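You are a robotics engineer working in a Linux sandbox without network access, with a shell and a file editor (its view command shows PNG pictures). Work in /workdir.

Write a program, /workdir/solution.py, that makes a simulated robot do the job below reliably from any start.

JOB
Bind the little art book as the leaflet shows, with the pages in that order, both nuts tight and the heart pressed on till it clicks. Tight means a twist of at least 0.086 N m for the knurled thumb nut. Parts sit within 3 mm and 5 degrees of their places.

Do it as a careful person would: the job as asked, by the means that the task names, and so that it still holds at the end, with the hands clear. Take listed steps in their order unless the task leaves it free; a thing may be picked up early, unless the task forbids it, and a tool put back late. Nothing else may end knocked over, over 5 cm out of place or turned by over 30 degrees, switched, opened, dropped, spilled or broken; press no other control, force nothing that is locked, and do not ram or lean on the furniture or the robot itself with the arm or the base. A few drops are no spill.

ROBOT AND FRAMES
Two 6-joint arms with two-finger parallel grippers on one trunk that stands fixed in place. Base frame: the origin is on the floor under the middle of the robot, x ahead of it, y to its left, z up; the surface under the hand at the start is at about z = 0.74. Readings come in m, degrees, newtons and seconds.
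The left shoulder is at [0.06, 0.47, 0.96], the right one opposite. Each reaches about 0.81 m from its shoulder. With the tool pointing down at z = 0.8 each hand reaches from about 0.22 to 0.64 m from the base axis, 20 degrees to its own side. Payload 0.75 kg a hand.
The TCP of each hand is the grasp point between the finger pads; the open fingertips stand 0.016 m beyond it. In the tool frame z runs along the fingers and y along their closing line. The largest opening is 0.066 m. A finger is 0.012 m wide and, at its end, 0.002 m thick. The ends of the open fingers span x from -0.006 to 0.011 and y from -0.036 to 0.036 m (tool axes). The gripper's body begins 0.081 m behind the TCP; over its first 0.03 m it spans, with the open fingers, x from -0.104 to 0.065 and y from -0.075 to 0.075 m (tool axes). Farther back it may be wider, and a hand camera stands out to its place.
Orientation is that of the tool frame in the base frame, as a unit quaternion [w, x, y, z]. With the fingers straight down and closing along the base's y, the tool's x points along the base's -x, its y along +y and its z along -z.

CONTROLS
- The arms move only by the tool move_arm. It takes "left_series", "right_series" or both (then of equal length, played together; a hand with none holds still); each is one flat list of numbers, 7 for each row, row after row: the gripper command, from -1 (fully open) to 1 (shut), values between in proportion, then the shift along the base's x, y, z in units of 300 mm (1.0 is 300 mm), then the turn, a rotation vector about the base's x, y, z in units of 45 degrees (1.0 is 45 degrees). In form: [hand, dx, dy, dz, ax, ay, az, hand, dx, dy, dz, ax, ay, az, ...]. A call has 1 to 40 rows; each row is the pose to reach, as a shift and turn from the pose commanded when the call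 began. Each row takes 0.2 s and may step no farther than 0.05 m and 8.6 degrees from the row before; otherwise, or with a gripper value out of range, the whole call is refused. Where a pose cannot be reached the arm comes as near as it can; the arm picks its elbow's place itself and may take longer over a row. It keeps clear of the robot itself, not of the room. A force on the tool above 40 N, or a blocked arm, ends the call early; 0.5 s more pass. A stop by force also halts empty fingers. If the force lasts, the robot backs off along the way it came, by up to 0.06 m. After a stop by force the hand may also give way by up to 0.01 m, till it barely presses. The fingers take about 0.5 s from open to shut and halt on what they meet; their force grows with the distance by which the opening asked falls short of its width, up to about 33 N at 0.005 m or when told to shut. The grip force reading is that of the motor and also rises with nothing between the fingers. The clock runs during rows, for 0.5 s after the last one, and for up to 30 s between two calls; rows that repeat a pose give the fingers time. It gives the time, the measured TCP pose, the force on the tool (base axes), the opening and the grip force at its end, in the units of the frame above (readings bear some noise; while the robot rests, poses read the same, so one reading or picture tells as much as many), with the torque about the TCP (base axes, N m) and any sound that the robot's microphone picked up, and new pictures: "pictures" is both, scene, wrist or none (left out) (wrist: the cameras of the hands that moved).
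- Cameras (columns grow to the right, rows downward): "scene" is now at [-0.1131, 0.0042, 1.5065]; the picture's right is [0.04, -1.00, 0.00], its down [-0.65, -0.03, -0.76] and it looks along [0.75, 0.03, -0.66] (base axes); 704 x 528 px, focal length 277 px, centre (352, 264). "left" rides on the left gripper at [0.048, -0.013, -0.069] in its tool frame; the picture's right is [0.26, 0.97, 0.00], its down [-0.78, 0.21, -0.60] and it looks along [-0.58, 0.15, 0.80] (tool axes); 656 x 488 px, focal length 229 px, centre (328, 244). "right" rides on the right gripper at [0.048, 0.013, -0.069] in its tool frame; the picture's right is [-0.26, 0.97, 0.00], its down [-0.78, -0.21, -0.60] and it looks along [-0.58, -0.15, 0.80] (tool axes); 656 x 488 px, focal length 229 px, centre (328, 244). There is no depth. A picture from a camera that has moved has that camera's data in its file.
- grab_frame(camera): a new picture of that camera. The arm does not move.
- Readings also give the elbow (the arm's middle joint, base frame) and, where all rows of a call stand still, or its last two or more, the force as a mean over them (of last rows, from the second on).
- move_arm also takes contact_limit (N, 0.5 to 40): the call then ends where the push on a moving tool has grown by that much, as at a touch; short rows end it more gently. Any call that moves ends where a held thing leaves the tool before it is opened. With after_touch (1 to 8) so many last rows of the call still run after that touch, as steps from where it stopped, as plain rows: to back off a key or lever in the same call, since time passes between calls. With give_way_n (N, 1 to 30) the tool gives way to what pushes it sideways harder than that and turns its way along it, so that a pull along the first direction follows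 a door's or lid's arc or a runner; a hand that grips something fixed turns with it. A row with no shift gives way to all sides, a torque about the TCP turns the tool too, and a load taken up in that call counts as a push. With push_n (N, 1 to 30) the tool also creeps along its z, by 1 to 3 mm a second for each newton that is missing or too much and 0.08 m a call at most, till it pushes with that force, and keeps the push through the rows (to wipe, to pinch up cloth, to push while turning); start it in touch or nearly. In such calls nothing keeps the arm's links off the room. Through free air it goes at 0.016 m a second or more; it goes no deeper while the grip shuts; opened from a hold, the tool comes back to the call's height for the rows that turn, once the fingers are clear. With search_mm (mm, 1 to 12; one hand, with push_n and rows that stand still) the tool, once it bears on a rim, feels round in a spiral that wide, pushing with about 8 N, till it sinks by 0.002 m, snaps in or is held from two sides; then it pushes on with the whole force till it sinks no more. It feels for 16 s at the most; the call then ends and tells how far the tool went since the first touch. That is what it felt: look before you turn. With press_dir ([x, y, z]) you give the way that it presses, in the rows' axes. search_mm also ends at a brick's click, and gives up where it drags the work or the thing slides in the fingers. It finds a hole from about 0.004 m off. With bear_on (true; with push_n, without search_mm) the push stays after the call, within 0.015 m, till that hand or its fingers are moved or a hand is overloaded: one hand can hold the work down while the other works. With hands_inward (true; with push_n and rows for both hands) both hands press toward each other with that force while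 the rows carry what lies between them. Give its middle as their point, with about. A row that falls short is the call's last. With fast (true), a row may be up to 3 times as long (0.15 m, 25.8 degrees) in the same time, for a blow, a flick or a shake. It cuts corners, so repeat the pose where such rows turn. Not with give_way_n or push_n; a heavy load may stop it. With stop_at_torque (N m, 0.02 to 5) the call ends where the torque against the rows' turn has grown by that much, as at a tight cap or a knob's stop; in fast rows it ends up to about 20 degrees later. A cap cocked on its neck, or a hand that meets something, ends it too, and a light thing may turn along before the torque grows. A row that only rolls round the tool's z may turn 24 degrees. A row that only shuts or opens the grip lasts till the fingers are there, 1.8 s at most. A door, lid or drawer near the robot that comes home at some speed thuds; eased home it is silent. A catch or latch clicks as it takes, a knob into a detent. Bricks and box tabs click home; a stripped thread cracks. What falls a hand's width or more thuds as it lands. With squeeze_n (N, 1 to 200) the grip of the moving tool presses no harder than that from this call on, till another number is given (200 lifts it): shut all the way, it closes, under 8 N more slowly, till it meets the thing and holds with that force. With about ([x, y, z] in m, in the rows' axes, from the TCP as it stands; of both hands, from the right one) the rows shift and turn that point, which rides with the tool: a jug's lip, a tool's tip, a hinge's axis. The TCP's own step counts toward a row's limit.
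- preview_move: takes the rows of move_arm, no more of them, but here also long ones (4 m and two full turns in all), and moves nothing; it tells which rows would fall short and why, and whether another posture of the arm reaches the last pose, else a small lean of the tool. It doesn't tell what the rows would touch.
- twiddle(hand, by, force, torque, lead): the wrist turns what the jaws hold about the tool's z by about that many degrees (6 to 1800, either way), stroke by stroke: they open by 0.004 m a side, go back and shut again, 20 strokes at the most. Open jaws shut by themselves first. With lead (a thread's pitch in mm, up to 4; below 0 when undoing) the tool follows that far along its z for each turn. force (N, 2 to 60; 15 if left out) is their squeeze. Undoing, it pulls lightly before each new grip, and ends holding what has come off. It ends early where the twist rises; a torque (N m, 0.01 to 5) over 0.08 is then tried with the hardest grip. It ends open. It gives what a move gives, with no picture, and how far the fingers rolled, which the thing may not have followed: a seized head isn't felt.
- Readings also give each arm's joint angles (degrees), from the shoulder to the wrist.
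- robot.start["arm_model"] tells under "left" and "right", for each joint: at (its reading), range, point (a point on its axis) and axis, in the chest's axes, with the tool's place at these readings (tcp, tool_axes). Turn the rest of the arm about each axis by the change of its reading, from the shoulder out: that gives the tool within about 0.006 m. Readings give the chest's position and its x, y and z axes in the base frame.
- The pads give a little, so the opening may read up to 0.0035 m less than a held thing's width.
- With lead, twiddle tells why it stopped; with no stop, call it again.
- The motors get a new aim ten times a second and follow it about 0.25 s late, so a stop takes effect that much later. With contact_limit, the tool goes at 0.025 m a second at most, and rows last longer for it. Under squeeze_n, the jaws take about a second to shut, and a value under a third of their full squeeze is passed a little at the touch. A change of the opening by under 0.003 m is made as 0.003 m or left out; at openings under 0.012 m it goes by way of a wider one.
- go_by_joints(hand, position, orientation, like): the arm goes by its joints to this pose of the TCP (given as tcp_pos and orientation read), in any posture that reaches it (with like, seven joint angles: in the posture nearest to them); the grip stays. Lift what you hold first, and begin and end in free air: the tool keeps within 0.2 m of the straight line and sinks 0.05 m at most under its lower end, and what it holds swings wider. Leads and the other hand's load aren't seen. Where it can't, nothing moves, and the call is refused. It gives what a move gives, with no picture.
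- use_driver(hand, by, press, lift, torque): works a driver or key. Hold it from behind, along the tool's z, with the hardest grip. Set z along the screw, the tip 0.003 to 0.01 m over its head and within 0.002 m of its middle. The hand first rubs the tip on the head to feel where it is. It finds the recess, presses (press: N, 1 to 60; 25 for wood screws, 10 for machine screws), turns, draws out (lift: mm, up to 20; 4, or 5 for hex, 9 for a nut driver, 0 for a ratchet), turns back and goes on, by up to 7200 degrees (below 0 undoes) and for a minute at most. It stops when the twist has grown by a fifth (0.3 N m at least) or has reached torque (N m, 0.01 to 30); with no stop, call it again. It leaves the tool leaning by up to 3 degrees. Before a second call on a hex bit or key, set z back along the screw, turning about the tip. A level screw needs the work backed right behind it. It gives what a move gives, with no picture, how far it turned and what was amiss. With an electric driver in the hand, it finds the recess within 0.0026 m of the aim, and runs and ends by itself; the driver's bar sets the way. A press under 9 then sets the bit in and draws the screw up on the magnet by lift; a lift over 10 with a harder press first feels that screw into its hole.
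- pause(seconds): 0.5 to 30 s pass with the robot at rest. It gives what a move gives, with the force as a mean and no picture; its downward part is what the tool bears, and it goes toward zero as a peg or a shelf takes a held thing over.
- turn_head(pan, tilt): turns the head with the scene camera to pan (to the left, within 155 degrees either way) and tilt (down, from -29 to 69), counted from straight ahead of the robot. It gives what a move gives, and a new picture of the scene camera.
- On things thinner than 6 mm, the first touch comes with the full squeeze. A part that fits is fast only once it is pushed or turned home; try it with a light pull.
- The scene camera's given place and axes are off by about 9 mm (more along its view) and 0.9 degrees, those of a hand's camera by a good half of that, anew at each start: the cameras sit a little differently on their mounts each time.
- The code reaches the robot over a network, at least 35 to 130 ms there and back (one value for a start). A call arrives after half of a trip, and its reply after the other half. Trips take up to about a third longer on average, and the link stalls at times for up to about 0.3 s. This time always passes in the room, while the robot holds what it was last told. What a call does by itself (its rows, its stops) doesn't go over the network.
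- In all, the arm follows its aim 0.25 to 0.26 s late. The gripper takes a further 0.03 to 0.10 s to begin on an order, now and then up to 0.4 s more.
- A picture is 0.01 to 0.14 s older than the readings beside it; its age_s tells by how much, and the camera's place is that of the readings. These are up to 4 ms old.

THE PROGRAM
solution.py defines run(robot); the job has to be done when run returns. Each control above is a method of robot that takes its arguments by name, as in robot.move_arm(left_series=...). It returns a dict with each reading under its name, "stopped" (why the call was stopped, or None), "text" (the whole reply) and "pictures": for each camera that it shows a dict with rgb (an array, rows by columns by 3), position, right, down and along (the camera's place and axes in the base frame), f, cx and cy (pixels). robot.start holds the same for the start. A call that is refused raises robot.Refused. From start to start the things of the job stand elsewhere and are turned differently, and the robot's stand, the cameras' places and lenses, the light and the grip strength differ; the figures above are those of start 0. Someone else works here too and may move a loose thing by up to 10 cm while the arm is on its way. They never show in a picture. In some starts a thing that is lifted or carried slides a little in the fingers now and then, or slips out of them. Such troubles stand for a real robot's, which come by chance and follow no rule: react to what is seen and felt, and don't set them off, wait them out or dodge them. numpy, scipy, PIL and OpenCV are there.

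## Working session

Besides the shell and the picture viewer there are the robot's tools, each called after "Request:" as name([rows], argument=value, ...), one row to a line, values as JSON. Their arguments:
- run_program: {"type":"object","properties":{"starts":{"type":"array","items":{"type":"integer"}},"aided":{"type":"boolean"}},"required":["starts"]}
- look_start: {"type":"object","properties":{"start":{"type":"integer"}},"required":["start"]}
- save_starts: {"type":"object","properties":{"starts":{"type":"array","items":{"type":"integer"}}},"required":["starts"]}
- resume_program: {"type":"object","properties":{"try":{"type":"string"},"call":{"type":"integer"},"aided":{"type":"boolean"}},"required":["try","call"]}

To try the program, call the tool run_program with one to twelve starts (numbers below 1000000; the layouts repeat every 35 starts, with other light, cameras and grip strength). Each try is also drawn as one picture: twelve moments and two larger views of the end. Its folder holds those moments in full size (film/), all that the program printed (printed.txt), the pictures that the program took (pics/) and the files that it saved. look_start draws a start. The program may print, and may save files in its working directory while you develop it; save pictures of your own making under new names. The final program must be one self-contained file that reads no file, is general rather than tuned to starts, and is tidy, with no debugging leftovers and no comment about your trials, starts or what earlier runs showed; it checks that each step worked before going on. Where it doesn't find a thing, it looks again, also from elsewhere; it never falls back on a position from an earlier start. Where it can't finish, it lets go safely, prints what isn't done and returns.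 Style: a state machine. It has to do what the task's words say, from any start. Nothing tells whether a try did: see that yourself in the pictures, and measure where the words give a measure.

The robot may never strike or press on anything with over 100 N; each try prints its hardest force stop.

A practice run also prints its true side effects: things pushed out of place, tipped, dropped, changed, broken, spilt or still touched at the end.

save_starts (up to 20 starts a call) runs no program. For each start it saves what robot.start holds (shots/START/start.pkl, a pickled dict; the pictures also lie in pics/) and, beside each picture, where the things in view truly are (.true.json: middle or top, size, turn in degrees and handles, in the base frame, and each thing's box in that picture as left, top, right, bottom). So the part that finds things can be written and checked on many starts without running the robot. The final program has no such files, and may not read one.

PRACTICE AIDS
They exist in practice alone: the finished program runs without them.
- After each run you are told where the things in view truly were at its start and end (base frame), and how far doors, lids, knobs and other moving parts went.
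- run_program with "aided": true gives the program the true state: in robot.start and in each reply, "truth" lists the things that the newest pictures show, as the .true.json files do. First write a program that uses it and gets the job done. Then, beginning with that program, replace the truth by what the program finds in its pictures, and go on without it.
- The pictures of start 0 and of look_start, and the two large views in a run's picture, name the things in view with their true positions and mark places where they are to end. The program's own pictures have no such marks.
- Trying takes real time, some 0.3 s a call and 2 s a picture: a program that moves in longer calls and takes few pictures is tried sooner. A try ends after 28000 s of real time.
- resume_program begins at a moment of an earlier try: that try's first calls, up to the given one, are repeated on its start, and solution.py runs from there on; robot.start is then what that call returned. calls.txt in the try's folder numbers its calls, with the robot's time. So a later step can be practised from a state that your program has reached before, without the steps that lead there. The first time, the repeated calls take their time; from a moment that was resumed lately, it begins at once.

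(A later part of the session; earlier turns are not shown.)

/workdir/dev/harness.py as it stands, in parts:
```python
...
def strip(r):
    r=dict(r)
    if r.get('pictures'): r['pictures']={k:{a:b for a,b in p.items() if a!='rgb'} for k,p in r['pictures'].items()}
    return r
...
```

Request:
run_program(starts=[3,9,10,15,16,19,0,12,14,7], aided=true)

```text
start 3: the program ran to its end; ended at 1926 s after 1372 calls; force stops 0; side effects: none; picture: runs/038_start3/film.png
truly, at the start (base frame, m): back cover middle [0.418, 0.041, 0.777], turned -106.0 degrees; painted page middle [0.434, 0.214, 0.756], turned -87.0 degrees; spacer strip middle [0.304, -0.283, 0.755], turned -89.0 degrees; painted page middle [0.331, 0.357, 0.756], turned -91.0 degrees; spacer strip middle [0.35, -0.283, 0.755], turned -89.0 degrees; painted page middle [0.44, -0.136, 0.756], turned -87.0 degrees; spacer strip middle [0.396, -0.282, 0.755], turned -89.0 degrees; painted page middle [0.531, 0.361, 0.756], turned -91.0 degrees; spacer strip middle [0.442, -0.281, 0.755], turned -89.0 degrees; painted page middle [0.34, -0.138, 0.756], turned -87.0 degrees; spacer strip middle [0.488, -0.28, 0.755], turned -89.0 degrees; painted page middle [0.334, 0.212, 0.756], turned -91.0 degrees; spacer strip middle [0.534, -0.279, 0.755], turned -89.0 degrees; painted page middle [0.431, 0.359, 0.756], turned -87.0 degrees; spacer strip middle [0.58, -0.279, 0.755], turned -89.0 degrees; front cover middle [0.54, -0.134, 0.757], turned -89.0 degrees
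truly, at the end (base frame, m): painted page middle [0.321, 0.028, 0.755], turned -99.0 degrees; painted page middle [0.322, 0.028, 0.762], turned -99.0 degrees; painted page middle [0.322, 0.029, 0.768], turned -99.0 degrees; painted page middle [0.321, 0.029, 0.774], turned -98.0 degrees; painted page middle [0.321, 0.028, 0.781], turned -99.0 degrees; painted page middle [0.321, 0.029, 0.787], turned -99.0 degrees; painted page middle [0.322, 0.029, 0.794], turned -98.0 degrees; front cover middle [0.322, 0.029, 0.801], turned -99.0 degrees; knurled thumb nut middle [0.347, 0.061, 0.806], turned 57.0 degrees; knurled thumb nut middle [0.336, -0.01, 0.807], turned -100.0 degrees; resin heart middle [0.314, 0.031, 0.806], turned -99.0 degrees
The book is bound.

start 9: the program ran to its end; ended at 2052 s after 1358 calls; force stops 0; side effects: none; picture: runs/038_start9/film.png
truly, at the start (base frame, m): back cover middle [0.443, 0.082, 0.777], turned -146.0 degrees; painted page middle [0.434, 0.213, 0.756], turned -90.0 degrees; spacer strip middle [0.278, -0.276, 0.755], turned -92.0 degrees; painted page middle [0.339, 0.362, 0.756], turned -94.0 degrees; spacer strip middle [0.324, -0.278, 0.755], turned -92.0 degrees; painted page middle [0.421, -0.136, 0.756], turned -90.0 degrees; spacer strip middle [0.37, -0.28, 0.755], turned -92.0 degrees; painted page middle [0.539, 0.355, 0.756], turned -94.0 degrees; spacer strip middle [0.415, -0.281, 0.755], turned -92.0 degrees; painted page middle [0.321, -0.133, 0.756], turned -90.0 degrees; spacer strip middle [0.461, -0.283, 0.755], turned -92.0 degrees; painted page middle [0.334, 0.217, 0.756], turned -94.0 degrees; spacer strip middle [0.507, -0.285, 0.755], turned -92.0 degrees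; painted page middle [0.439, 0.358, 0.756], turned -90.0 degrees; spacer strip middle [0.553, -0.286, 0.755], turned -92.0 degrees; front cover middle [0.521, -0.14, 0.757], turned -92.0 degrees
truly, at the end (base frame, m): back cover middle [0.293, 0.058, 0.777], turned -105.0 degrees; painted page middle [0.293, 0.059, 0.755], turned -105.0 degrees; painted page middle [0.293, 0.058, 0.762], turned -105.0 degrees; painted page middle [0.294, 0.059, 0.768], turned -105.0 degrees; painted page middle [0.293, 0.059, 0.775], turned -106.0 degrees; painted page middle [0.293, 0.059, 0.781], turned -105.0 degrees; painted page middle [0.293, 0.059, 0.787], turned -105.0 degrees; painted page middle [0.294, 0.059, 0.794], turned -105.0 degrees; front cover middle [0.293, 0.059, 0.801], turned -105.0 degrees; knurled thumb nut middle [0.322, 0.088, 0.806], turned -169.0 degrees; knurled thumb nut middle [0.373, 0.086, 0.752], turned -173.0 degrees; resin heart middle [0.585, 0.215, 0.751], turned 2.0 degrees
The front cover cannot be found. Not done: nut, heart.

start 10: the program ran to its end; ended at 1558 s after 1056 calls; force stops 0; side effects: none; picture: runs/038_start10/film.png
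truly, at the start (base frame, m): back cover middle [0.574, 0.01, 0.777], turned -129.0 degrees; painted page middle [0.43, 0.207, 0.756], turned -89.0 degrees; spacer strip middle [0.281, -0.285, 0.755], turned -91.0 degrees; painted page middle [0.333, 0.354, 0.756], turned -93.0 degrees; spacer strip middle [0.327, -0.286, 0.755], turned -91.0 degrees; painted page middle [0.422, -0.143, 0.756], turned -89.0 degrees; spacer strip middle [0.373, -0.287, 0.755], turned -91.0 degrees; painted page middle [0.533, 0.35, 0.756], turned -93.0 degrees; spacer strip middle [0.419, -0.288, 0.755], turned -91.0 degrees; painted page middle [0.322, -0.141, 0.756], turned -89.0 degrees; spacer strip middle [0.465, -0.289, 0.755], turned -91.0 degrees; painted page middle [0.33, 0.209, 0.756], turned -93.0 degrees; spacer strip middle [0.511, -0.29, 0.755], turned -91.0 degrees; painted page middle [0.433, 0.352, 0.756], turned -89.0 degrees; spacer strip middle [0.557, -0.291, 0.755], turned -91.0 degrees; front cover middle [0.522, -0.145, 0.757], turned -91.0 degrees
truly, at the end (base frame, m): back cover middle [0.285, 0.062, 0.777], turned -103.0 degrees; painted page middle [0.285, 0.061, 0.755], turned -103.0 degrees; painted page middle [0.284, 0.061, 0.762], turned -103.0 degrees; spacer strip middle [0.305, 0.056, 0.794], turned -103.0 degrees; painted page middle [0.285, 0.061, 0.768], turned -103.0 degrees; painted page middle [0.284, 0.062, 0.774], turned -103.0 degrees; painted page middle [0.285, 0.062, 0.781], turned -103.0 degrees; painted page middle [0.284, 0.061, 0.787], turned -103.0 degrees; painted page middle [0.285, 0.062, 0.794], turned -104.0 degrees; front cover middle [0.285, 0.062, 0.801], turned -103.0 degrees; knurled thumb nut middle [0.255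, -0.044, 0.75], turned 69.0 degrees; knurled thumb nut middle [0.312, 0.092, 0.806], turned 95.0 degrees; resin heart middle [0.382, 0.075, 0.751], turned 32.0 degrees
No hand can take the nut where it lies. Not done: nut, heart.

start 15: the program ran to its end; ended at 2219 s after 1461 calls; force stops 0; side effects: none; picture: runs/038_start15/film.png
truly, at the start (base frame, m): back cover middle [0.522, 0.206, 0.777], turned 175.0 degrees; painted page middle [0.395, 0.326, 0.756], turned -91.0 degrees; spacer strip middle [0.232, -0.161, 0.755], turned -93.0 degrees; painted page middle [0.302, 0.476, 0.756], turned -95.0 degrees; spacer strip middle [0.277, -0.163, 0.755], turned -93.0 degrees; painted page middle [0.377, -0.023, 0.756], turned -91.0 degrees; spacer strip middle [0.323, -0.166, 0.755], turned -93.0 degrees; painted page middle [0.502, 0.466, 0.756], turned -95.0 degrees; spacer strip middle [0.369, -0.168, 0.755], turned -93.0 degrees; painted page middle [0.277, -0.018, 0.756], turned -91.0 degrees; spacer strip middle [0.415, -0.171, 0.755], turned -93.0 degrees; painted page middle [0.295, 0.331, 0.756], turned -95.0 degrees; spacer strip middle [0.461, -0.173, 0.755], turned -93.0 degrees; painted page middle [0.402, 0.471, 0.756], turned -91.0 degrees; spacer strip middle [0.507, -0.175, 0.755], turned -93.0 degrees; front cover middle [0.477, -0.028, 0.757], turned -93.0 degrees
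truly, at the end (base frame, m): back cover middle [0.297, 0.072, 0.777], turned -135.0 degrees; painted page middle [0.297, 0.073, 0.755], turned -135.0 degrees; painted page middle [0.297, 0.073, 0.762], turned -135.0 degrees; painted page middle [0.298, 0.073, 0.768], turned -135.0 degrees; painted page middle [0.297, 0.073, 0.774], turned -135.0 degrees; painted page middle [0.297, 0.073, 0.781], turned -135.0 degrees; painted page middle [0.297, 0.073, 0.787], turned -135.0 degrees; painted page middle [0.298, 0.073, 0.794], turned -134.0 degrees; front cover middle [0.298, 0.072, 0.801], turned -135.0 degrees; knurled thumb nut middle [0.286, 0.033, 0.807], turned 89.0 degrees; knurled thumb nut middle [0.337, 0.084, 0.806], turned 171.0 degrees; resin heart middle [0.292, 0.078, 0.806], turned -135.0 degrees
The book is bound.

start 16: the program ran to its end; ended at 2015 s after 1386 calls; force stops 0; side effects: none; picture: runs/038_start16/film.png
truly, at the start (base frame, m): back cover middle [0.525, 0.179, 0.777], turned -143.0 degrees; painted page middle [0.386, 0.369, 0.756], turned -84.0 degrees; spacer strip middle [0.279, -0.134, 0.755], turned -86.0 degrees; painted page middle [0.278, 0.507, 0.756], turned -88.0 degrees; spacer strip middle [0.325, -0.131, 0.755], turned -86.0 degrees; painted page middle [0.408, 0.019, 0.756], turned -84.0 degrees; spacer strip middle [0.371, -0.128, 0.755], turned -86.0 degrees; painted page middle [0.477, 0.52, 0.756], turned -88.0 degrees; spacer strip middle [0.417, -0.125, 0.755], turned -86.0 degrees; painted page middle [0.308, 0.013, 0.756], turned -84.0 degrees; spacer strip middle [0.463, -0.122, 0.755], turned -86.0 degrees; painted page middle [0.287, 0.363, 0.756], turned -88.0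 degrees; spacer strip middle [0.509, -0.12, 0.755], turned -86.0 degrees; painted page middle [0.378, 0.513, 0.756], turned -84.0 degrees; spacer strip middle [0.555, -0.117, 0.755], turned -86.0 degrees; front cover middle [0.508, 0.026, 0.757], turned -86.0 degrees
truly, at the end (base frame, m): painted page middle [0.302, 0.126, 0.755], turned -111.0 degrees; painted page middle [0.303, 0.126, 0.762], turned -111.0 degrees; painted page middle [0.303, 0.126, 0.768], turned -111.0 degrees; painted page middle [0.302, 0.126, 0.774], turned -111.0 degrees; painted page middle [0.302, 0.127, 0.781], turned -111.0 degrees; painted page middle [0.302, 0.126, 0.787], turned -111.0 degrees; painted page middle [0.302, 0.127, 0.794], turned -110.0 degrees; front cover middle [0.303, 0.126, 0.801], turned -111.0 degrees; knurled thumb nut middle [0.308, 0.085, 0.806], turned 100.0 degrees; knurled thumb nut middle [0.334, 0.153, 0.806], turned -121.0 degrees; resin heart middle [0.207, 0.22, 0.745], turned 38.0 degrees; binding board middle [0.397, 0.194, 0.746], turned -86.0 degrees
No hand can take the heart where it lies. Not done: heart.

start 19: the program ran to its end; ended at 2108 s after 1436 calls; force stops 0; side effects: none; picture: runs/038_start19/film.png
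truly, at the start (base frame, m): back cover middle [0.503, 0.22, 0.777], turned -78.0 degrees; painted page middle [0.446, 0.385, 0.756], turned -89.0 degrees; spacer strip middle [0.301, -0.108, 0.755], turned -91.0 degrees; painted page middle [0.348, 0.531, 0.756], turned -93.0 degrees; spacer strip middle [0.347, -0.109, 0.755], turned -91.0 degrees; painted page middle [0.441, 0.035, 0.756], turned -89.0 degrees; spacer strip middle [0.393, -0.11, 0.755], turned -91.0 degrees; painted page middle [0.548, 0.528, 0.756], turned -93.0 degrees; spacer strip middle [0.439, -0.11, 0.755], turned -91.0 degrees; painted page middle [0.341, 0.036, 0.756], turned -89.0 degrees; spacer strip middle [0.485, -0.111, 0.755], turned -91.0 degrees; painted page middle [0.346, 0.386, 0.756], turned -93.0 degrees; spacer strip middle [0.531, -0.112, 0.755], turned -91.0 degrees; painted page middle [0.448, 0.53, 0.756], turned -89.0 degrees; spacer strip middle [0.577, -0.112, 0.755], turned -91.0 degrees; front cover middle [0.541, 0.033, 0.757], turned -91.0 degrees
truly, at the end (base frame, m): back cover middle [0.401, 0.24, 0.777], turned -92.0 degrees; painted page middle [0.4, 0.24, 0.755], turned -92.0 degrees; painted page middle [0.4, 0.24, 0.762], turned -92.0 degrees; painted page middle [0.401, 0.24, 0.768], turned -92.0 degrees; painted page middle [0.401, 0.24, 0.775], turned -92.0 degrees; painted page middle [0.401, 0.239, 0.781], turned -92.0 degrees; painted page middle [0.401, 0.239, 0.787], turned -92.0 degrees; painted page middle [0.401, 0.24, 0.794], turned -91.0 degrees; front cover middle [0.402, 0.24, 0.801], turned -92.0 degrees; knurled thumb nut middle [0.422, 0.275, 0.806], turned 44.0 degrees; knurled thumb nut middle [0.419, 0.203, 0.807], turned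 83.0 degrees; resin heart middle [0.394, 0.24, 0.806], turned -92.0 degrees; binding board middle [0.444, 0.21, 0.746], turned -91.0 degrees
The book is bound.

start 0: the program ran to its end; ended at 1664 s after 1181 calls; force stops 0; side effects: none; picture: runs/038_start0/film.png
truly, at the start (base frame, m): back cover middle [0.631, 0.186, 0.777], turned -95.0 degrees; painted page middle [0.528, 0.272, 0.756], turned -87.0 degrees; spacer strip middle [0.401, -0.226, 0.755], turned -89.0 degrees; painted page middle [0.424, 0.415, 0.756], turned -91.0 degrees; spacer strip middle [0.447, -0.225, 0.755], turned -89.0 degrees; painted page middle [0.536, -0.078, 0.756], turned -87.0 degrees; spacer strip middle [0.493, -0.224, 0.755], turned -89.0 degrees; painted page middle [0.624, 0.42, 0.756], turned -91.0 degrees; spacer strip middle [0.539, -0.223, 0.755], turned -89.0 degrees; painted page middle [0.436, -0.08, 0.756], turned -87.0 degrees; spacer strip middle [0.585, -0.221, 0.755], turned -89.0 degrees; painted page middle [0.428, 0.27, 0.756], turned -91.0 degrees; spacer strip middle [0.631, -0.22, 0.755], turned -89.0 degrees; painted page middle [0.524, 0.417, 0.756], turned -87.0 degrees; spacer strip middle [0.677, -0.219, 0.755], turned -89.0 degrees; front cover middle [0.636, -0.075, 0.757], turned -89.0 degrees
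truly, at the end (base frame, m): back cover middle [0.456, 0.154, 0.777], turned -94.0 degrees; painted page middle [0.456, 0.154, 0.755], turned -94.0 degrees; spacer strip middle [0.471, 0.152, 0.769], turned 96.0 degrees; painted page middle [0.456, 0.154, 0.768], turned -94.0 degrees; spacer strip middle [0.477, 0.153, 0.763], turned 86.0 degrees; painted page middle [0.45, 0.149, 0.774], turned -82.0 degrees; painted page middle [0.451, 0.149, 0.781], turned -83.0 degrees; painted page middle [0.449, 0.15, 0.787], turned -83.0 degrees; spacer strip middle [0.469, 0.153, 0.788], turned -83.0 degrees; painted page middle [0.449, 0.15, 0.794], turned -83.0 degrees; spacer strip middle [0.469, 0.153, 0.795], turned -84.0 degrees; front cover middle [0.636, -0.075, 0.757], turned -89.0 degrees; knurled thumb nut middle [0.531, 0.215, 0.752], turned 16.0 degrees; knurled thumb nut middle [0.532, 0.171, 0.752], turned 138.0 degrees; resin heart middle [0.533, 0.124, 0.751], turned 91.0 degrees
No hand can take the front cover where it lies. Not done: front cover, nut, nut, heart.

start 12: the program ran to its end; ended at 1949 s after 1231 calls; force stops 0; side effects: none; picture: runs/038_start12/film.png
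truly, at the start (base frame, m): back cover middle [0.517, 0.032, 0.777], turned 78.0 degrees; painted page middle [0.42, 0.164, 0.756], turned -86.0 degrees; spacer strip middle [0.298, -0.335, 0.755], turned -88.0 degrees; painted page middle [0.316, 0.305, 0.756], turned -90.0 degrees; spacer strip middle [0.344, -0.334, 0.755], turned -88.0 degrees; painted page middle [0.431, -0.186, 0.756], turned -86.0 degrees; spacer strip middle [0.39, -0.333, 0.755], turned -88.0 degrees; painted page middle [0.516, 0.312, 0.756], turned -90.0 degrees; spacer strip middle [0.436, -0.331, 0.755], turned -88.0 degrees; painted page middle [0.331, -0.189, 0.756], turned -86.0 degrees; spacer strip middle [0.482, -0.33, 0.755], turned -88.0 degrees; painted page middle [0.32, 0.161, 0.756], turned -90.0 degrees; spacer strip middle [0.528, -0.328, 0.755], turned -88.0 degrees; painted page middle [0.416, 0.309, 0.756], turned -86.0 degrees; spacer strip middle [0.574, -0.327, 0.755], turned -88.0 degrees; front cover middle [0.531, -0.183, 0.757], turned -88.0 degrees
truly, at the end (base frame, m): back cover middle [0.304, -0.055, 0.777], turned -91.0 degrees; painted page middle [0.304, -0.055, 0.755], turned -90.0 degrees; painted page middle [0.304, -0.055, 0.762], turned -90.0 degrees; spacer strip middle [0.323, -0.055, 0.788], turned -91.0 degrees; painted page middle [0.304, -0.056, 0.768], turned -91.0 degrees; painted page middle [0.304, -0.055, 0.774], turned -91.0 degrees; painted page middle [0.304, -0.055, 0.781], turned -91.0 degrees; painted page middle [0.304, -0.055, 0.787], turned -91.0 degrees; painted page middle [0.304, -0.055, 0.794], turned -90.0 degrees; front cover middle [0.305, -0.055, 0.801], turned -91.0 degrees; knurled thumb nut middle [0.324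, -0.091, 0.806], turned 132.0 degrees; knurled thumb nut middle [0.325, -0.019, 0.806], turned -155.0 degrees; resin heart middle [0.297, -0.054, 0.806], turned -92.0 degrees
The book is bound.

start 14: the program ran to its end; ended at 2039 s after 1383 calls; force stops 0; side effects: none; picture: runs/038_start14/film.png
truly, at the start (base frame, m): back cover middle [0.446, 0.081, 0.777], turned 142.0 degrees; painted page middle [0.448, 0.263, 0.756], turned -88.0 degrees; spacer strip middle [0.308, -0.231, 0.755], turned -90.0 degrees; painted page middle [0.348, 0.408, 0.756], turned -92.0 degrees; spacer strip middle [0.354, -0.232, 0.755], turned -90.0 degrees; painted page middle [0.447, -0.087, 0.756], turned -88.0 degrees; spacer strip middle [0.4, -0.232, 0.755], turned -90.0 degrees; painted page middle [0.548, 0.408, 0.756], turned -92.0 degrees; spacer strip middle [0.446, -0.232, 0.755], turned -90.0 degrees; painted page middle [0.347, -0.087, 0.756], turned -88.0 degrees; spacer strip middle [0.492, -0.232, 0.755], turned -90.0 degrees; painted page middle [0.348, 0.263, 0.756], turned -92.0 degrees; spacer strip middle [0.538, -0.232, 0.755], turned -90.0 degrees; painted page middle [0.448, 0.408, 0.756], turned -88.0 degrees; spacer strip middle [0.584, -0.232, 0.755], turned -90.0 degrees; front cover middle [0.547, -0.087, 0.757], turned -90.0 degrees
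truly, at the end (base frame, m): back cover middle [0.312, 0.027, 0.777], turned -104.0 degrees; painted page middle [0.313, 0.028, 0.755], turned -104.0 degrees; painted page middle [0.312, 0.028, 0.762], turned -104.0 degrees; painted page middle [0.313, 0.028, 0.768], turned -104.0 degrees; painted page middle [0.312, 0.028, 0.774], turned -104.0 degrees; painted page middle [0.313, 0.028, 0.781], turned -104.0 degrees; painted page middle [0.312, 0.028, 0.787], turned -104.0 degrees; painted page middle [0.312, 0.028, 0.794], turned -104.0 degrees; front cover middle [0.313, 0.028, 0.801], turned -104.0 degrees; knurled thumb nut middle [0.34, 0.058, 0.806], turned -84.0 degrees; knurled thumb nut middle [0.323, -0.012, 0.807], turned -99.0 degrees; resin heart middle [0.305, 0.03, 0.806], turned -104.0 degrees
The book is bound.

start 7: the program ran to its end; ended at 1538 s after 1075 calls; force stops 0; side effects: none; picture: runs/038_start7/film.png
truly, at the start (base frame, m): back cover middle [0.375, 0.269, 0.777], turned -82.0 degrees; painted page middle [0.388, 0.425, 0.756], turned -90.0 degrees; spacer strip middle [0.237, -0.066, 0.755], turned -92.0 degrees; painted page middle [0.292, 0.572, 0.756], turned -94.0 degrees; spacer strip middle [0.283, -0.068, 0.755], turned -92.0 degrees; painted page middle [0.379, 0.075, 0.756], turned -90.0 degrees; spacer strip middle [0.329, -0.069, 0.755], turned -92.0 degrees; painted page middle [0.492, 0.567, 0.756], turned -94.0 degrees; spacer strip middle [0.375, -0.07, 0.755], turned -92.0 degrees; painted page middle [0.279, 0.078, 0.756], turned -90.0 degrees; spacer strip middle [0.421, -0.071, 0.755], turned -92.0 degrees; painted page middle [0.288, 0.428, 0.756], turned -94.0 degrees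; spacer strip middle [0.467, -0.072, 0.755], turned -92.0 degrees; painted page middle [0.392, 0.57, 0.756], turned -90.0 degrees; spacer strip middle [0.513, -0.074, 0.755], turned -92.0 degrees; front cover middle [0.479, 0.072, 0.757], turned -92.0 degrees
truly, at the end (base frame, m): back cover middle [0.357, 0.274, 0.777], turned -63.0 degrees; painted page middle [0.357, 0.274, 0.755], turned -63.0 degrees; painted page middle [0.357, 0.274, 0.761], turned -63.0 degrees; painted page middle [0.357, 0.274, 0.768], turned -63.0 degrees; painted page middle [0.357, 0.274, 0.774], turned -63.0 degrees; painted page middle [0.357, 0.274, 0.781], turned -63.0 degrees; painted page middle [0.357, 0.274, 0.787], turned -63.0 degrees; painted page middle [0.357, 0.274, 0.793], turned -63.0 degrees; front cover middle [0.357, 0.274, 0.801], turned -62.0 degrees; knurled thumb nut middle [0.51, 0.384, 0.752], turned -152.0 degrees; resin heart middle [0.351, 0.164, 0.751], turned 43.0 degrees; binding board middle [0.384, 0.25, 0.746], turned -92.0 degrees
The nut cannot be found. Not done: nut, nut, heart.
```

```bash
cd /workdir
cp -r src old/src_038; cp dev/book.py dev/book_038.py; sort -k4 -n /tmp/mem.txt | tail -2; tail -1 /tmp/mem.txt; for s in 3 9 10 15 16 19 0 12 14 7; do echo "== $s $(tail -1 runs/038_start$s/notes.txt)"; grep -n "SETBACK\|SOUND\|searched\|Traceback" runs/038_start$s/notes.txt | cut -c1-170 | head -24; done; python3 dev/s1.py 038 | cut -c1-220
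```

```text
23:39:34 Mem: 3984 1879 1815 13 536 2105 0.39 0.77 1.13 4/178 9191
23:38:34 Mem: 3984 1887 1808 13 534 2097 0.40 0.87 1.18 2/178 9179
00:05:04 Mem: 3984 308 3748 13 103 3675 0.00 0.02 0.27 2/125 9701
== 3 @ 1372 DONE 1481
745:  searched 0.12 4 []
974:  SOUND ['heard: snap'] ['stopped', 'text', 't', 'chest position', 'chest axes', 'head pan, tilt', 'heard', 'truth', 'pictures']
== 9 @ 1358 DONE 1492
648:  searched 0.12 4 []
721:  searched 0.12 4 []
766:SETBACK SCREW Setback('the nut does not show in the hand') 
770:SETBACK SCREW Setback('the nut does not show in the hand') 
774:SETBACK SCREW Setback('the nut does not show in the hand') 
788:  searched 0.12 4 []
978:  searched 0.12 4 ['front cover']
1020:  searched 0.25 10 ['front cover']
1063:  searched 0.9 27 ['front cover']
== 10 @ 1056 DONE 1188
729:SETBACK TIGHTEN Setback('the book is not where it was') 
755:  searched 0.12 4 []
== 15 @ 1461 DONE 1817
543:SETBACK PICK Setback('there is no room for the hand') 
547:  searched 0.12 4 []
780:SETBACK TIGHTEN Setback('the book is not where it was') 
821:  searched 0.12 4 ['front cover']
838:  searched 0.12 4 []
857:  searched 0.12 4 []
1080:  SOUND ['heard: snap'] ['stopped', 'text', 't', 'chest position', 'chest axes', 'head pan, tilt', 'heard', 'truth', 'pictures']
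== 16 @ 1386 DONE 1599
33:SETBACK PICK Setback('the fingers have not closed on the heart') 
39:  searched 0.12 4 []
771:SETBACK SCREW Setback('the nut does not show in the hand') 
777:SETBACK SCREW Setback('the nut does not show in the hand') 
783:SETBACK SCREW Setback('the nut does not show in the hand') 
796:  searched 0.12 4 []
904:SETBACK TIGHTEN Setback('the book is not where it was') 
922:  searched 0.12 4 []
== 19 @ 1436 DONE 1624
1051:  SOUND ['heard: snap'] ['stopped', 'text', 't', 'chest position', 'chest axes', 'head pan, tilt', 'heard', 'truth', 'pictures']
== 0 @ 1181 DONE 975
446:SETBACK THREAD Setback('the spacer does not show in the hand') 
452:SETBACK THREAD Setback('the spacer does not show in the hand') 
456:SETBACK THREAD Setback('the spacer does not show in the hand') 
472:  searched 0.12 4 []
== 12 @ 1231 DONE 1465
848:  SOUND ['heard: snap'] ['stopped', 'text', 't', 'chest position', 'chest axes', 'head pan, tilt', 'heard', 'truth', 'pictures']
== 14 @ 1383 DONE 1670
1008:  SOUND ['heard: snap'] ['stopped', 'text', 't', 'chest position', 'chest axes', 'head pan, tilt', 'heard', 'truth', 'pictures']
== 7 @ 1075 DONE 936
210:SETBACK PICK Setback('the fingers do not get round the spacer') 
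216:  searched 0.12 4 []
307:SETBACK PICK Setback('the fingers do not get round the spacer') 
312:  searched 0.12 4 []
705:  searched 0.12 4 []
758:SETBACK TIGHTEN Setback('the nut is not between the fingers') 
783:  searched 0.12 4 []
803:  searched 0.12 4 ['nut']
832:  searched 0.25 12 ['nut']
857:  searched 0.9 28 ['nut']
152
L spacer 27 free 18 tips 0 ledge 4 deep 5 wiggles [18  2  0  4  2  1] tries [ 3 13  5  2  2  1  1] helps [ 3 22  0  2]
L front 3 free 3 tips 0 ledge 0 deep 0 wiggles [3] tries [0 1 1 1] helps [0 3]
L page 58 free 34 tips 0 ledge 19 deep 5 wiggles [34 12  9  2  1] tries [ 0 28 19  7  1  1  2] helps [ 0 58]
R spacer 46 free 28 tips 0 ledge 17 deep 1 wiggles [28  7  6  2  3] tries [ 0 24 15  4  2  1] helps [ 0 46]
R front 6 free 6 tips 0 ledge 0 deep 0 wiggles [6] tries [0 3 3] helps [0 6]
R page 12 free 6 tips 0 ledge 5 deep 1 wiggles [6 3 2 1] tries [0 7 3 1 1] helps [ 0 12]
homed mean [-0.02511111  0.13833333] sd [0.69646182 0.42446284] <.6 0.5407407407407407
```

```bash
cd /workdir; f(){ sed -n "$2" runs/038_start$1/notes.txt | grep -v "  home \|examine\|lifted\|seen\|sunk" | cut -c1-150; }; echo == 9; f 9 690,800p; echo == 10; f 10 705,790p
```

```text
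== 9
@ 894 PLAN 792
@ 894 TIGHTEN 792
  book 97 0.88 [ 0.57 -0.48 -2.27] [-0.1   0.08 -0.6 ]
  nut 40 0.62 [-35.7    0.26  19.7 ]
    homed left 2.3 [ 0.29 -0.09  0.05] [0.04 0.03 0.18]
@ 914 PLAN 844
@ 914 TIGHTEN 844
  book 96 0.86 [ 0.16  0.22 -3.08] [-0.39  0.65 -0.46]
  nut 30 0.47 [-31.51  -0.88  11.33]
    homed left 2.4 [-0.21  0.13 -0.  ] [ 0.06 -0.09  0.15]
   STOPPED stopped in row 10 (left hand): the torque grew by the amount asked; the commanded pose is now the measured one []
@ 933 PLAN 874
@ 933 TIGHTEN 874
  book 106 0.94 [ 0.53 -0.32 -2.71] [-0.4   0.45 -0.35]
  nut 1 0.02 [-37.83  -2.23  14.73]
@ 938 SEARCH 878
  searched 0.12 4 []
@ 950 LOCATE 887
  located [ 0.15  0.15 -2.41] [-0.46 -0.31  0.17]
@ 955 PLAN 890
PLAN nut left by_stop [316.23  78.86 814.15] [369.73  88.68 757.5 ] 0.16
@ 955 LOOK 892
@ 960 PICK 896
    homed left 3.0 [-0.74 -0.1   0.02] [ 0.36 -0.03  0.18]
  gripped 19.5 23.5
@ 972 SET_DOWN 904
  in hand 5 0.31 [-0.12 -1.31 -0.02] [-0. -0.  0.]
    homed left 2.0 [0.67 0.11 0.11] [ 0.16 -0.19 -0.13]
  set down 3.67
@ 983 PLAN 919
PLAN nut left direct [369.73  88.68 757.5 ] [321.92  89.66 813.  ] 0.0
@ 983 LOOK 919
@ 988 PICK 922
    homed left 2.1 [-0.32 -0.46 -0.29] [-0.25 -0.01  0.53]
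  gripped 18.7 23.7
@ 1000 SCREW 929
  in hand 5 0.36 [-1.78 -0.4  -0.1 ] [ 0.  0. -0.]
SETBACK SCREW Setback('the nut does not show in the hand') 
@ 1001 RECOVER 930
@ 1002 SCREW 931
  in hand 7 0.47 [-2.01 -0.68 -0.08] [-0. -0. -0.]
SETBACK SCREW Setback('the nut does not show in the hand') 
@ 1003 RECOVER 931
@ 1004 SCREW 932
  in hand 6 0.4 [-2.07 -0.63 -0.05] [-0. -0. -0.]
SETBACK SCREW Setback('the nut does not show in the hand') 
@ 1005 RECOVER 932
@ 1006 SET_DOWN 933
  in hand 7 0.47 [-1.37  0.01 -0.06] [-0.  0.  0.]
    homed left 2.1 [-0.47  0.76  0.22] [ 0.2  -0.02  0.13]
  set down 0.47
@ 1019 SEARCH 949
  searched 0.12 4 []
@ 1031 LOCATE 957
  located [ 0.05  0.2  -2.07] [-0.14 -0.23  0.03]
@ 1036 PLAN 959
PLAN nut left by_stop [605.89  48.34 752.08] [331.28 139.88 757.5 ] 2.93
@ 1036 LOOK 961
@ 1041 PICK 965
== 10
@ 935 TIGHTEN 928
  book 100 0.86 [ 0.16 -0.72 -1.48] [-0.49  0.09  0.11]
  nut 37 0.58 [-36.5    0.04  12.36]
    homed left 2.4 [1.01 0.52 0.34] [ 0.11  0.1  -0.31]
@ 955 PLAN 985
@ 955 TIGHTEN 985
  book 98 0.84 [-0.83  0.11 -1.62] [-1.23  0.65  0.02]
  nut 29 0.45 [-35.63   0.09  11.32]
    homed left 2.4 [-0.11  0.73 -0.3 ] [ 0.28  0.1  -0.02]
  firm before left 316 tw 0.02 [ 0.3 -1.9 14.9] 19.9 33.0 [320.84  84.43 818.4 ] [-85.0]
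  firm free left 1 tw 0.18 [-0.2 -1.4  8.3] 19.3 33.0 [320.21  86.51 815.45] [-101.0]
@ 979 PLAN 1077
@ 979 TIGHTEN 1077
  book 10 0.08 [-1.57  2.92 -2.64] [ 0.76  4.69 -0.49]
SETBACK TIGHTEN Setback('the book is not where it was') 
@ 985 RECOVER 1083
@ 986 SEARCH 1083
  searched 0.12 4 []
@ 998 LOCATE 1093
  located [ 0.11  0.03 -2.09] [-1.33  1.33 -0.12]
@ 1003 PLAN 1096
@ 1003 TIGHTEN 1096
  book 100 0.74 [ 0.16  0.09 -2.29] [-1.44  1.5  -0.04]
  nut 37 0.58 [-35.18   0.14  11.6 ]
    homed left 2.3 [ 0.48  0.39 -0.07] [-0.07 -0.14 -0.18]
  firm before left 316 tw -0.0 [ 0.  -1.1 13.9] 19.7 32.8 [315.63  86.82 818.78] [-101.0]
   STOPPED stopped in row 3 (left hand): the torque grew by the amount asked; the commanded pose is now the measured one []
  firm stop left 313 tw -0.09 [-1.1  1.1  0. ] 19.9 32.8 [315.24  87.59 817.85] [-101.0]
  firm before left 313 tw 0.01 [ 0.8 -0.8 12.8] 19.9 32.4 [315.53  87.6  817.85] [-101.0]
   STOPPED stopped in row 3 (left hand): the torque grew by the amount asked; the commanded pose is now the measured one []
  firm stop left 310 tw -0.14 [-0.6  1.8 -0.6] 19.9 32.7 [315.11  88.   817.34] [-101.0]
  firm before left 310 tw 0.04 [ 1.  -0.9 11.5] 19.9 32.8 [315.42  88.1  817.43] [-101.0]
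  firm free left 291 tw 0.22 [ 0.7 -2.2 10.7] 19.7 33.2 [315.65  87.7  815.76] [-101.0]
  firm before left 291 tw 0.11 [-1.2  1.1 12.7] 19.7 33.1 [315.65  87.7  815.76] [-102.0]
   STOPPED stopped in row 3 (left hand): the torque grew by the amount asked; the commanded pose is now the measured one []
  firm stop left 277 tw -0.1 [-0.4  1.3 -0.1] 19.5 33.4 [314.06  86.38 815.51] [-104.0]
  firm before left 277 tw -0.01 [-0.6  0.7 11.4] 19.5 32.6 [314.05  86.68 815.5 ] [-104.0]
   STOPPED stopped in row 3 (left hand): the torque grew by the amount asked; the commanded pose is now the measured one []
  firm stop left 273 tw -0.05 [-1.2  1.7  0.2] 19.5 33.0 [313.65  86.09 815.52] [-104.0]
  firm before left 273 tw 0.04 [ 1.1 -1.1 12.1] 19.5 33.0 [313.86  86.09 815.42] [-104.0]
   STOPPED stopped in row 3 (left hand): the torque grew by the amount asked; the commanded pose is now the measured one []
  firm stop left 270 tw -0.1 [-1.2  0.5  2.3] 19.7 32.8 [313.48  85.59 815.55] [-105.0]
@ 1050 LOCATE 1171
  located [-4.75  2.22 -2.  ] [-1.56  1.09 -2.23]
@ 1055 PLAN 1174
@ 1055 FINISH 1184
```

```bash
cd /workdir; f(){ sed -n "$2" runs/038_start$1/notes.txt | grep -v "  home \|examine\|lifted\|seen\|sunk" | cut -c1-150; }; echo == 9; f 9 600,692p; echo == 7; f 7 650,785p
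```

```text
== 9
    homed left 2.0 [ 0.43 -0.06  0.21] [ 0.19 -0.08  0.06]
  gripped 19.9 23.8
@ 784 SCREW 625
  in hand 14 0.88 [-0.01  0.78 -0.05] [0. 0. 0.]
  beside 21.73 [-6.  6. 20.] 0.0
  in hand 14 0.88 [ 0.16 -0.01  0.01] [ 0. -0. -0.]
  book 36 1.0 [-0.3  -0.12 -0.46] [-0.49 -1.59  0.35]
  posts 12 0.71 [ 0.73 -0.68 -0.11] -0.57
    homed left 2.3 [-0.85  0.04 -0.4 ] [ 0.12 -0.14  0.09]
    homed left 2.3 [-0.31  0.67  0.39] [ 0.08 -0.07  0.1 ]
    homed left 2.3 [-0.34 -0.71  0.52] [ 0.14 -0.21  0.01]
    homed left 2.3 [ 0.58  0.45 -0.01] [ 0.02 -0.13  0.01]
    homed left 2.3 [ 0.38 -0.13 -0.44] [-0.08 -0.07  0.1 ]
  started [ 1.64 -0.98 -0.69]
@ 821 PLAN 674
@ 821 TIGHTEN 674
  book 104 0.94 [-1.19  0.56 -2.87] [-0.26  0.52  0.15]
  nut 0 0.0 [-36.    0.   15.5]
@ 827 SEARCH 679
  searched 0.12 4 []
@ 839 LOCATE 685
  located [ 0.28  0.13 -2.39] [-0.26 -0.09  0.08]
@ 844 PLAN 687
PLAN nut left direct [356.62  92.04 757.44] [319.59  90.7  813.  ] 0.0
@ 844 LOOK 688
@ 849 PICK 690
    homed left 2.0 [-0.09  0.43 -0.42] [0.16 0.14 0.17]
  gripped 18.7 23.8
@ 861 SCREW 697
  in hand 10 0.67 [-0.81 -0.99 -0.07] [ 0.  0. -0.]
  beside 23.32 [ 0. 12. 20.] -0.0
  in hand 12 0.92 [-0.08  0.07 -0.06] [0. 0. 0.]
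  book 37 1.0 [ 0.59 -0.07 -0.39] [-0.45 -1.38  0.19]
  posts 12 0.71 [ 0.52 -0.12  0.07] -0.43
    homed left 2.3 [-0.56 -0.04 -0.28] [ 0.22 -0.12  0.2 ]
  started [0.34 0.37 1.49]
@ 875 PLAN 739
@ 875 TIGHTEN 739
  book 94 0.85 [-0.95 -0.28 -2.8 ] [-0.39  0.31 -0.1 ]
  nut 39 0.61 [-36.     0.06  19.61]
    homed left 2.3 [-0.16 -0.22 -0.14] [ 0.01 -0.18  0.17]
@ 894 PLAN 792
@ 894 TIGHTEN 792
  book 97 0.88 [ 0.57 -0.48 -2.27] [-0.1   0.08 -0.6 ]
== 7
  in hand 54 0.86 [-0.05 -0.17  0.02] [ 0.21 -0.15  0.3 ]
  beside 88.84 [-54.   6.  50.] 15.0
  in hand 57 0.89 [-0.16 -0.09 -0.05] [ 0.26 -0.56 -0.12]
  posts 31 0.91 [-0.12 -0.68 -0.61] 0.13
    homed left 1.5 [-0.56  0.55 -0.42] [-0.1   0.02 -0.23]
    homed left 1.5 [-0.43 -0.21 -0.4 ] [-0.09 -0.12 -0.41]
  threaded [ 2.58 -0.14  0.22] 1.0 [1.  0.  4.2]
@ 849 SEAT 695
  seated 68 0.89 [-0.01 -0.05 -2.01] [ 0.14  0.35 -0.08]
  posts 11 0.32 [ 0.45 -0.29  0.11] -0.28
@ 851 PLAN 695
PLAN nut left direct [450.18 222.12 757.44] [371.47 316.42 813.  ] 0.01
@ 851 LOOK 696
@ 856 PICK 699
    homed left 1.8 [ 0.15 -0.22  0.43] [-0.16  0.1  -0.47]
  gripped 19.5 31.4
@ 868 SCREW 705
  in hand 15 0.83 [-0.32  0.32  0.05] [0. 0. 0.]
  beside 21.73 [-6.  6. 20.] -0.0
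  in hand 13 0.72 [0.16 0.09 0.1 ] [-0.  0. -0.]
  book 44 1.0 [-0.17  0.93 -1.02] [-0.32 -0.45  0.29]
  posts 14 0.82 [ 0.73 -0.7  -0.08] -0.35
    homed left 1.5 [-0.41  0.28  0.08] [-0.06  0.36 -0.62]
  started [ 2.62 -0.01 -1.32]
@ 886 PLAN 750
@ 886 TIGHTEN 750
  book 117 0.92 [-0.54  0.26 -2.03] [-0.42  0.   -0.18]
  nut 0 0.0 [-36.    0.   15.5]
@ 892 SEARCH 757
  searched 0.12 4 []
@ 904 LOCATE 764
  located [-0.03 -0.2  -1.76] [-0.03  0.23 -0.05]
@ 909 PLAN 766
PLAN nut left direct [410.77 327.71 757.75] [371.81 316.92 813.  ] 0.01
@ 909 LOOK 767
@ 914 PLAN 770
PLAN nut left direct [411.29 327.71 757.87] [371.81 316.92 813.  ] 0.01
@ 914 LOOK 770
@ 919 PICK 772
    homed left 1.5 [ 0.85  0.46 -0.28] [-0.18 -0.04  0.28]
  gripped 19.5 31.4
@ 930 SCREW 779
  in hand 13 0.72 [-0.96 -0.36 -0.17] [-0. -0. -0.]
  beside 23.32 [-12.   0.  20.] -0.0
  in hand 13 0.72 [ 0.04  0.13 -0.11] [ 0. -0.  0.]
  book 37 0.84 [ 0.04 -0.09 -1.92] [-0.09  0.08 -0.  ]
  posts 12 0.71 [ 0.6  -0.11  0.12] -0.43
    homed left 1.5 [0.14 0.72 0.24] [-0.26  0.07 -0.15]
    homed left 1.5 [ 0.02  0.17 -0.28] [-0.23 -0.05 -0.07]
  started [2.42 0.34 1.62]
@ 950 PLAN 832
@ 950 TIGHTEN 832
  book 107 0.83 [-0.21  0.34 -2.59] [-0.88  0.94  0.14]
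  nut 17 0.27 [-38.16   4.18   8.82]
    homed left 1.5 [ 0.12  0.7  -0.08] [-0.2  -0.06 -0.18]
SETBACK TIGHTEN Setback('the nut is not between the fingers') 
@ 965 RECOVER 845
@ 967 SEARCH 849
  searched 0.12 4 []
@ 979 LOCATE 860
```

```bash
cd /workdir; python3 - <<'EOF'
import re,glob
for f in sorted(glob.glob('runs/038*/notes.txt')):
    L=open(f).read().split('\n'); 
    for i,l in enumerate(L):
        if l.startswith('  started'):
            j=max(k for k in range(i) if 'SCREW' in L[k] and L[k].startswith('@'))
            seg=L[j:i]; g=lambda key:[x.strip() for x in seg if key in x]
            nxt=[x.strip() for x in L[i:i+150] if x.startswith('  nut')][:3]
            print(f.split('/')[1],L[j].split()[1],g('homed')[-1][6:42],'|',g('in hand')[-1][8:36],'|',g('posts')[-1][6:],'|',l.strip(),'\n          ',nxt)
EOF
```

```text
038_start10 824 left 2.4 [-0.02 -0.21 -0.05] [ 0.03  | 14 0.78 [-0.28 -0.25  0.03]  | 9 0.53 [ 0.28 -0.32  0.11] -0.18 | started [ 0.38 -0.95 -3.44] 
           ['nut 35 0.55 [-36.55  -0.87  15.88]', 'nut 35 0.55 [-36.86  -0.98  14.33]', 'nut 28 0.44 [-36.57   0.    13.7 ]']
038_start12 755 right 3.4 [-0.39  0.28  0.73] [-0.06 | 14 0.82 [-0.11  0.14 -0.  ]  | 12 0.71 [ 0.39 -0.29  0.04] -0.31 | started [ 1.09  2.61 -1.97] 
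           ['nut 35 0.55 [-36.15  -0.45  16.16]', 'nut 39 0.61 [-36.2   -0.47  15.87]', 'nut 38 0.59 [-35.64  -0.43  14.22]']
038_start12 942 right 2.4 [-0.13  0.39  1.09] [0.19  | 14 0.78 [ 0.36 -0.19  0.1 ]  | 14 0.82 [ 0.16 -0.6   0.08] 0.11 | started [ 0.87  0.77 -3.63] 
           ['nut 44 0.69 [36.23  0.38 15.51]', 'nut 40 0.62 [36.3   0.53 15.3 ]', 'nut 37 0.58 [36.61  0.09 13.14]']
038_start14 824 left 3.0 [ 0.36 -0.21  0.87] [-0.06  | 16 0.89 [ 0.08 -0.    0.01]  | 8 0.47 [ 0.52 -0.37  0.23] -0.42 | started [ 0.37 -1.63 -2.75] 
           ['nut 41 0.64 [-35.38  -0.33  14.06]', 'nut 36 0.56 [-35.41   0.13  13.25]', 'nut 33 0.52 [-35.51  -0.13  12.81]']
038_start14 1077 right 4.0 [0.01 0.11 0.2 ] [0.41 0.0 | 14 0.82 [ 0.36 -0.07  0.07]  | 4 0.24 [-1.32  1.2   0.  ] -1.21 | started [ 0.05 -0.11 -2.62] 
           ['nut 37 0.58 [36.19  0.74 16.62]', 'nut 38 0.59 [36.69  0.73 14.13]', 'nut 31 0.48 [36.51  0.65 13.73]']
038_start15 826 left 1.9 [-0.23  0.55 -0.07] [ 0.08  | 15 0.88 [ 0.05 -0.08  0.04]  | 15 0.88 [0.73 0.15 0.04] -0.62 | started [-0.61 -0.15 -2.38] 
           ['nut 36 0.56 [-36.03   0.35  16.21]', 'nut 38 0.59 [-36.28   0.59  15.37]', 'nut 36 0.56 [-36.11   0.15  14.69]']
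038_start15 1013 left 2.8 [ 0.02  0.18 -0.16] [-0.08  | 11 0.65 [ 0.13 -0.08  0.07]  | 11 0.65 [ 1.02 -2.38 -0.37] 0.74 | started [-1.16 -0.44 -0.22] 
           ['nut 25 0.39 [40.09 -1.46  7.64]', 'nut 4 0.06 [36.23 -0.94 12.73]']
038_start15 1171 left 2.9 [ 0.07  0.05 -0.33] [ 0.1   | 12 0.67 [ 0.04 -0.22  0.05]  | 12 0.71 [ 0.28 -0.83  0.02] 0.45 | started [-0.52 -1.02 -2.92] 
           ['nut 32 0.5 [36.34  0.8  16.07]', 'nut 31 0.48 [36.47  0.67 16.83]', 'nut 28 0.44 [35.89  0.67 14.6 ]']
038_start16 856 left 1.8 [ 0.19 -0.28 -0.23] [ 0.18  | 13 0.72 [-0.02  0.04  0.13]  | 13 0.76 [-0.12 -0.2   0.11] 0.12 | started [-0.27 -1.13 -4.06] 
           ['nut 37 0.58 [-35.59  -0.46  14.28]', 'nut 28 0.44 [-35.89  -0.22  13.24]', 'nut 31 0.48 [-35.87  -0.33  13.71]']
038_start16 1134 left 2.3 [ 0.42 -0.27  0.55] [-0.16  | 11 0.61 [0.17 0.01 0.11] [-0 | 14 0.82 [ 0.48 -0.66  0.03] 0.41 | started [ 0.58 -1.78 -3.89] 
           ['nut 31 0.48 [35.93  0.35 15.1 ]', 'nut 28 0.44 [35.9   0.28 13.57]', 'nut 30 0.47 [35.39 -0.3  12.31]']
038_start19 924 left 1.8 [-0.49  0.35 -0.36] [0.25 0 | 16 0.94 [ 0.13 -0.17  0.05]  | 16 0.94 [-0.03  0.2   0.25] 0.01 | started [ 0.55  0.27 -2.91] 
           ['nut 35 0.55 [-35.83  -0.17  13.82]', 'nut 39 0.61 [-35.82   0.56  13.65]', 'nut 37 0.58 [-35.49   0.49  13.48]']
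038_start19 1156 left 2.1 [ 0.1   0.38 -0.14] [ 0.18  | 9 0.53 [-0.1   0.02  0.05] [ | 15 0.88 [-0.17 -0.81  0.1 ] -0.16 | started [ 1.54 -0.23 -2.53] 
           ['nut 40 0.62 [36.14  0.4  14.99]', 'nut 34 0.53 [36.1   0.23 14.8 ]', 'nut 33 0.52 [35.84  0.14 13.13]']
038_start3 837 left 2.7 [-0.41  0.3   0.25] [0.13 0 | 15 0.83 [0.09 0.09 0.11] [ 0 | 7 0.41 [ 0.42 -0.35  0.12] -0.31 | started [ 1.08 -0.75 -3.22] 
           ['nut 46 0.72 [-35.53   0.4   15.21]', 'nut 46 0.72 [-35.67   0.35  14.64]', 'nut 47 0.73 [-35.42   0.18  13.94]']
038_start3 1073 left 5.5 [ 0.24 -0.19  0.32] [ 0.21  | 10 0.62 [ 0.05 -0.1   0.08]  | 15 0.88 [ 0.67 -0.32  0.03] 0.54 | started [ 0.63 -0.24 -2.58] 
           ['nut 46 0.72 [36.5   0.62 15.05]', 'nut 38 0.59 [36.65  0.67 14.04]', 'nut 46 0.72 [36.82  0.29 14.96]']
038_start7 868 left 1.5 [-0.41  0.28  0.08] [-0.06  | 13 0.72 [0.16 0.09 0.1 ] [-0 | 14 0.82 [ 0.73 -0.7  -0.08] -0.35 | started [ 2.62 -0.01 -1.32] 
           ['nut 0 0.0 [-36.    0.   15.5]', 'nut 17 0.27 [-38.16   4.18   8.82]', 'nut 0 0.0 [-36.   -0.   15.5]']
038_start7 930 left 1.5 [ 0.02  0.17 -0.28] [-0.23  | 13 0.72 [ 0.04  0.13 -0.11]  | 12 0.71 [ 0.6  -0.11  0.12] -0.43 | started [2.42 0.34 1.62] 
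           ['nut 17 0.27 [-38.16   4.18   8.82]', 'nut 0 0.0 [-36.   -0.   15.5]']
038_start9 784 left 2.3 [ 0.38 -0.13 -0.44] [-0.08  | 14 0.88 [ 0.16 -0.01  0.01]  | 12 0.71 [ 0.73 -0.68 -0.11] -0.57 | started [ 1.64 -0.98 -0.69] 
           ['nut 0 0.0 [-36.    0.   15.5]', 'nut 39 0.61 [-36.     0.06  19.61]', 'nut 40 0.62 [-35.7    0.26  19.7 ]']
038_start9 861 left 2.3 [-0.56 -0.04 -0.28] [ 0.22  | 12 0.92 [-0.08  0.07 -0.06]  | 12 0.71 [ 0.52 -0.12  0.07] -0.43 | started [0.34 0.37 1.49] 
           ['nut 39 0.61 [-36.     0.06  19.61]', 'nut 40 0.62 [-35.7    0.26  19.7 ]', 'nut 30 0.47 [-31.51  -0.88  11.33]']
038_start9 1090 left 2.3 [ 0.31 -0.23  0.24] [-0.08  | 15 0.88 [ 0.03 -0.1   0.03]  | 11 0.65 [ 0.51 -0.15  0.09] -0.43 | started [ 0.08 -0.09 -3.61] 
           ['nut 33 0.52 [-36.01  -0.33  14.15]', 'nut 33 0.52 [-36.    -0.17  13.75]', 'nut 36 0.56 [-36.08  -0.51  12.57]']
```

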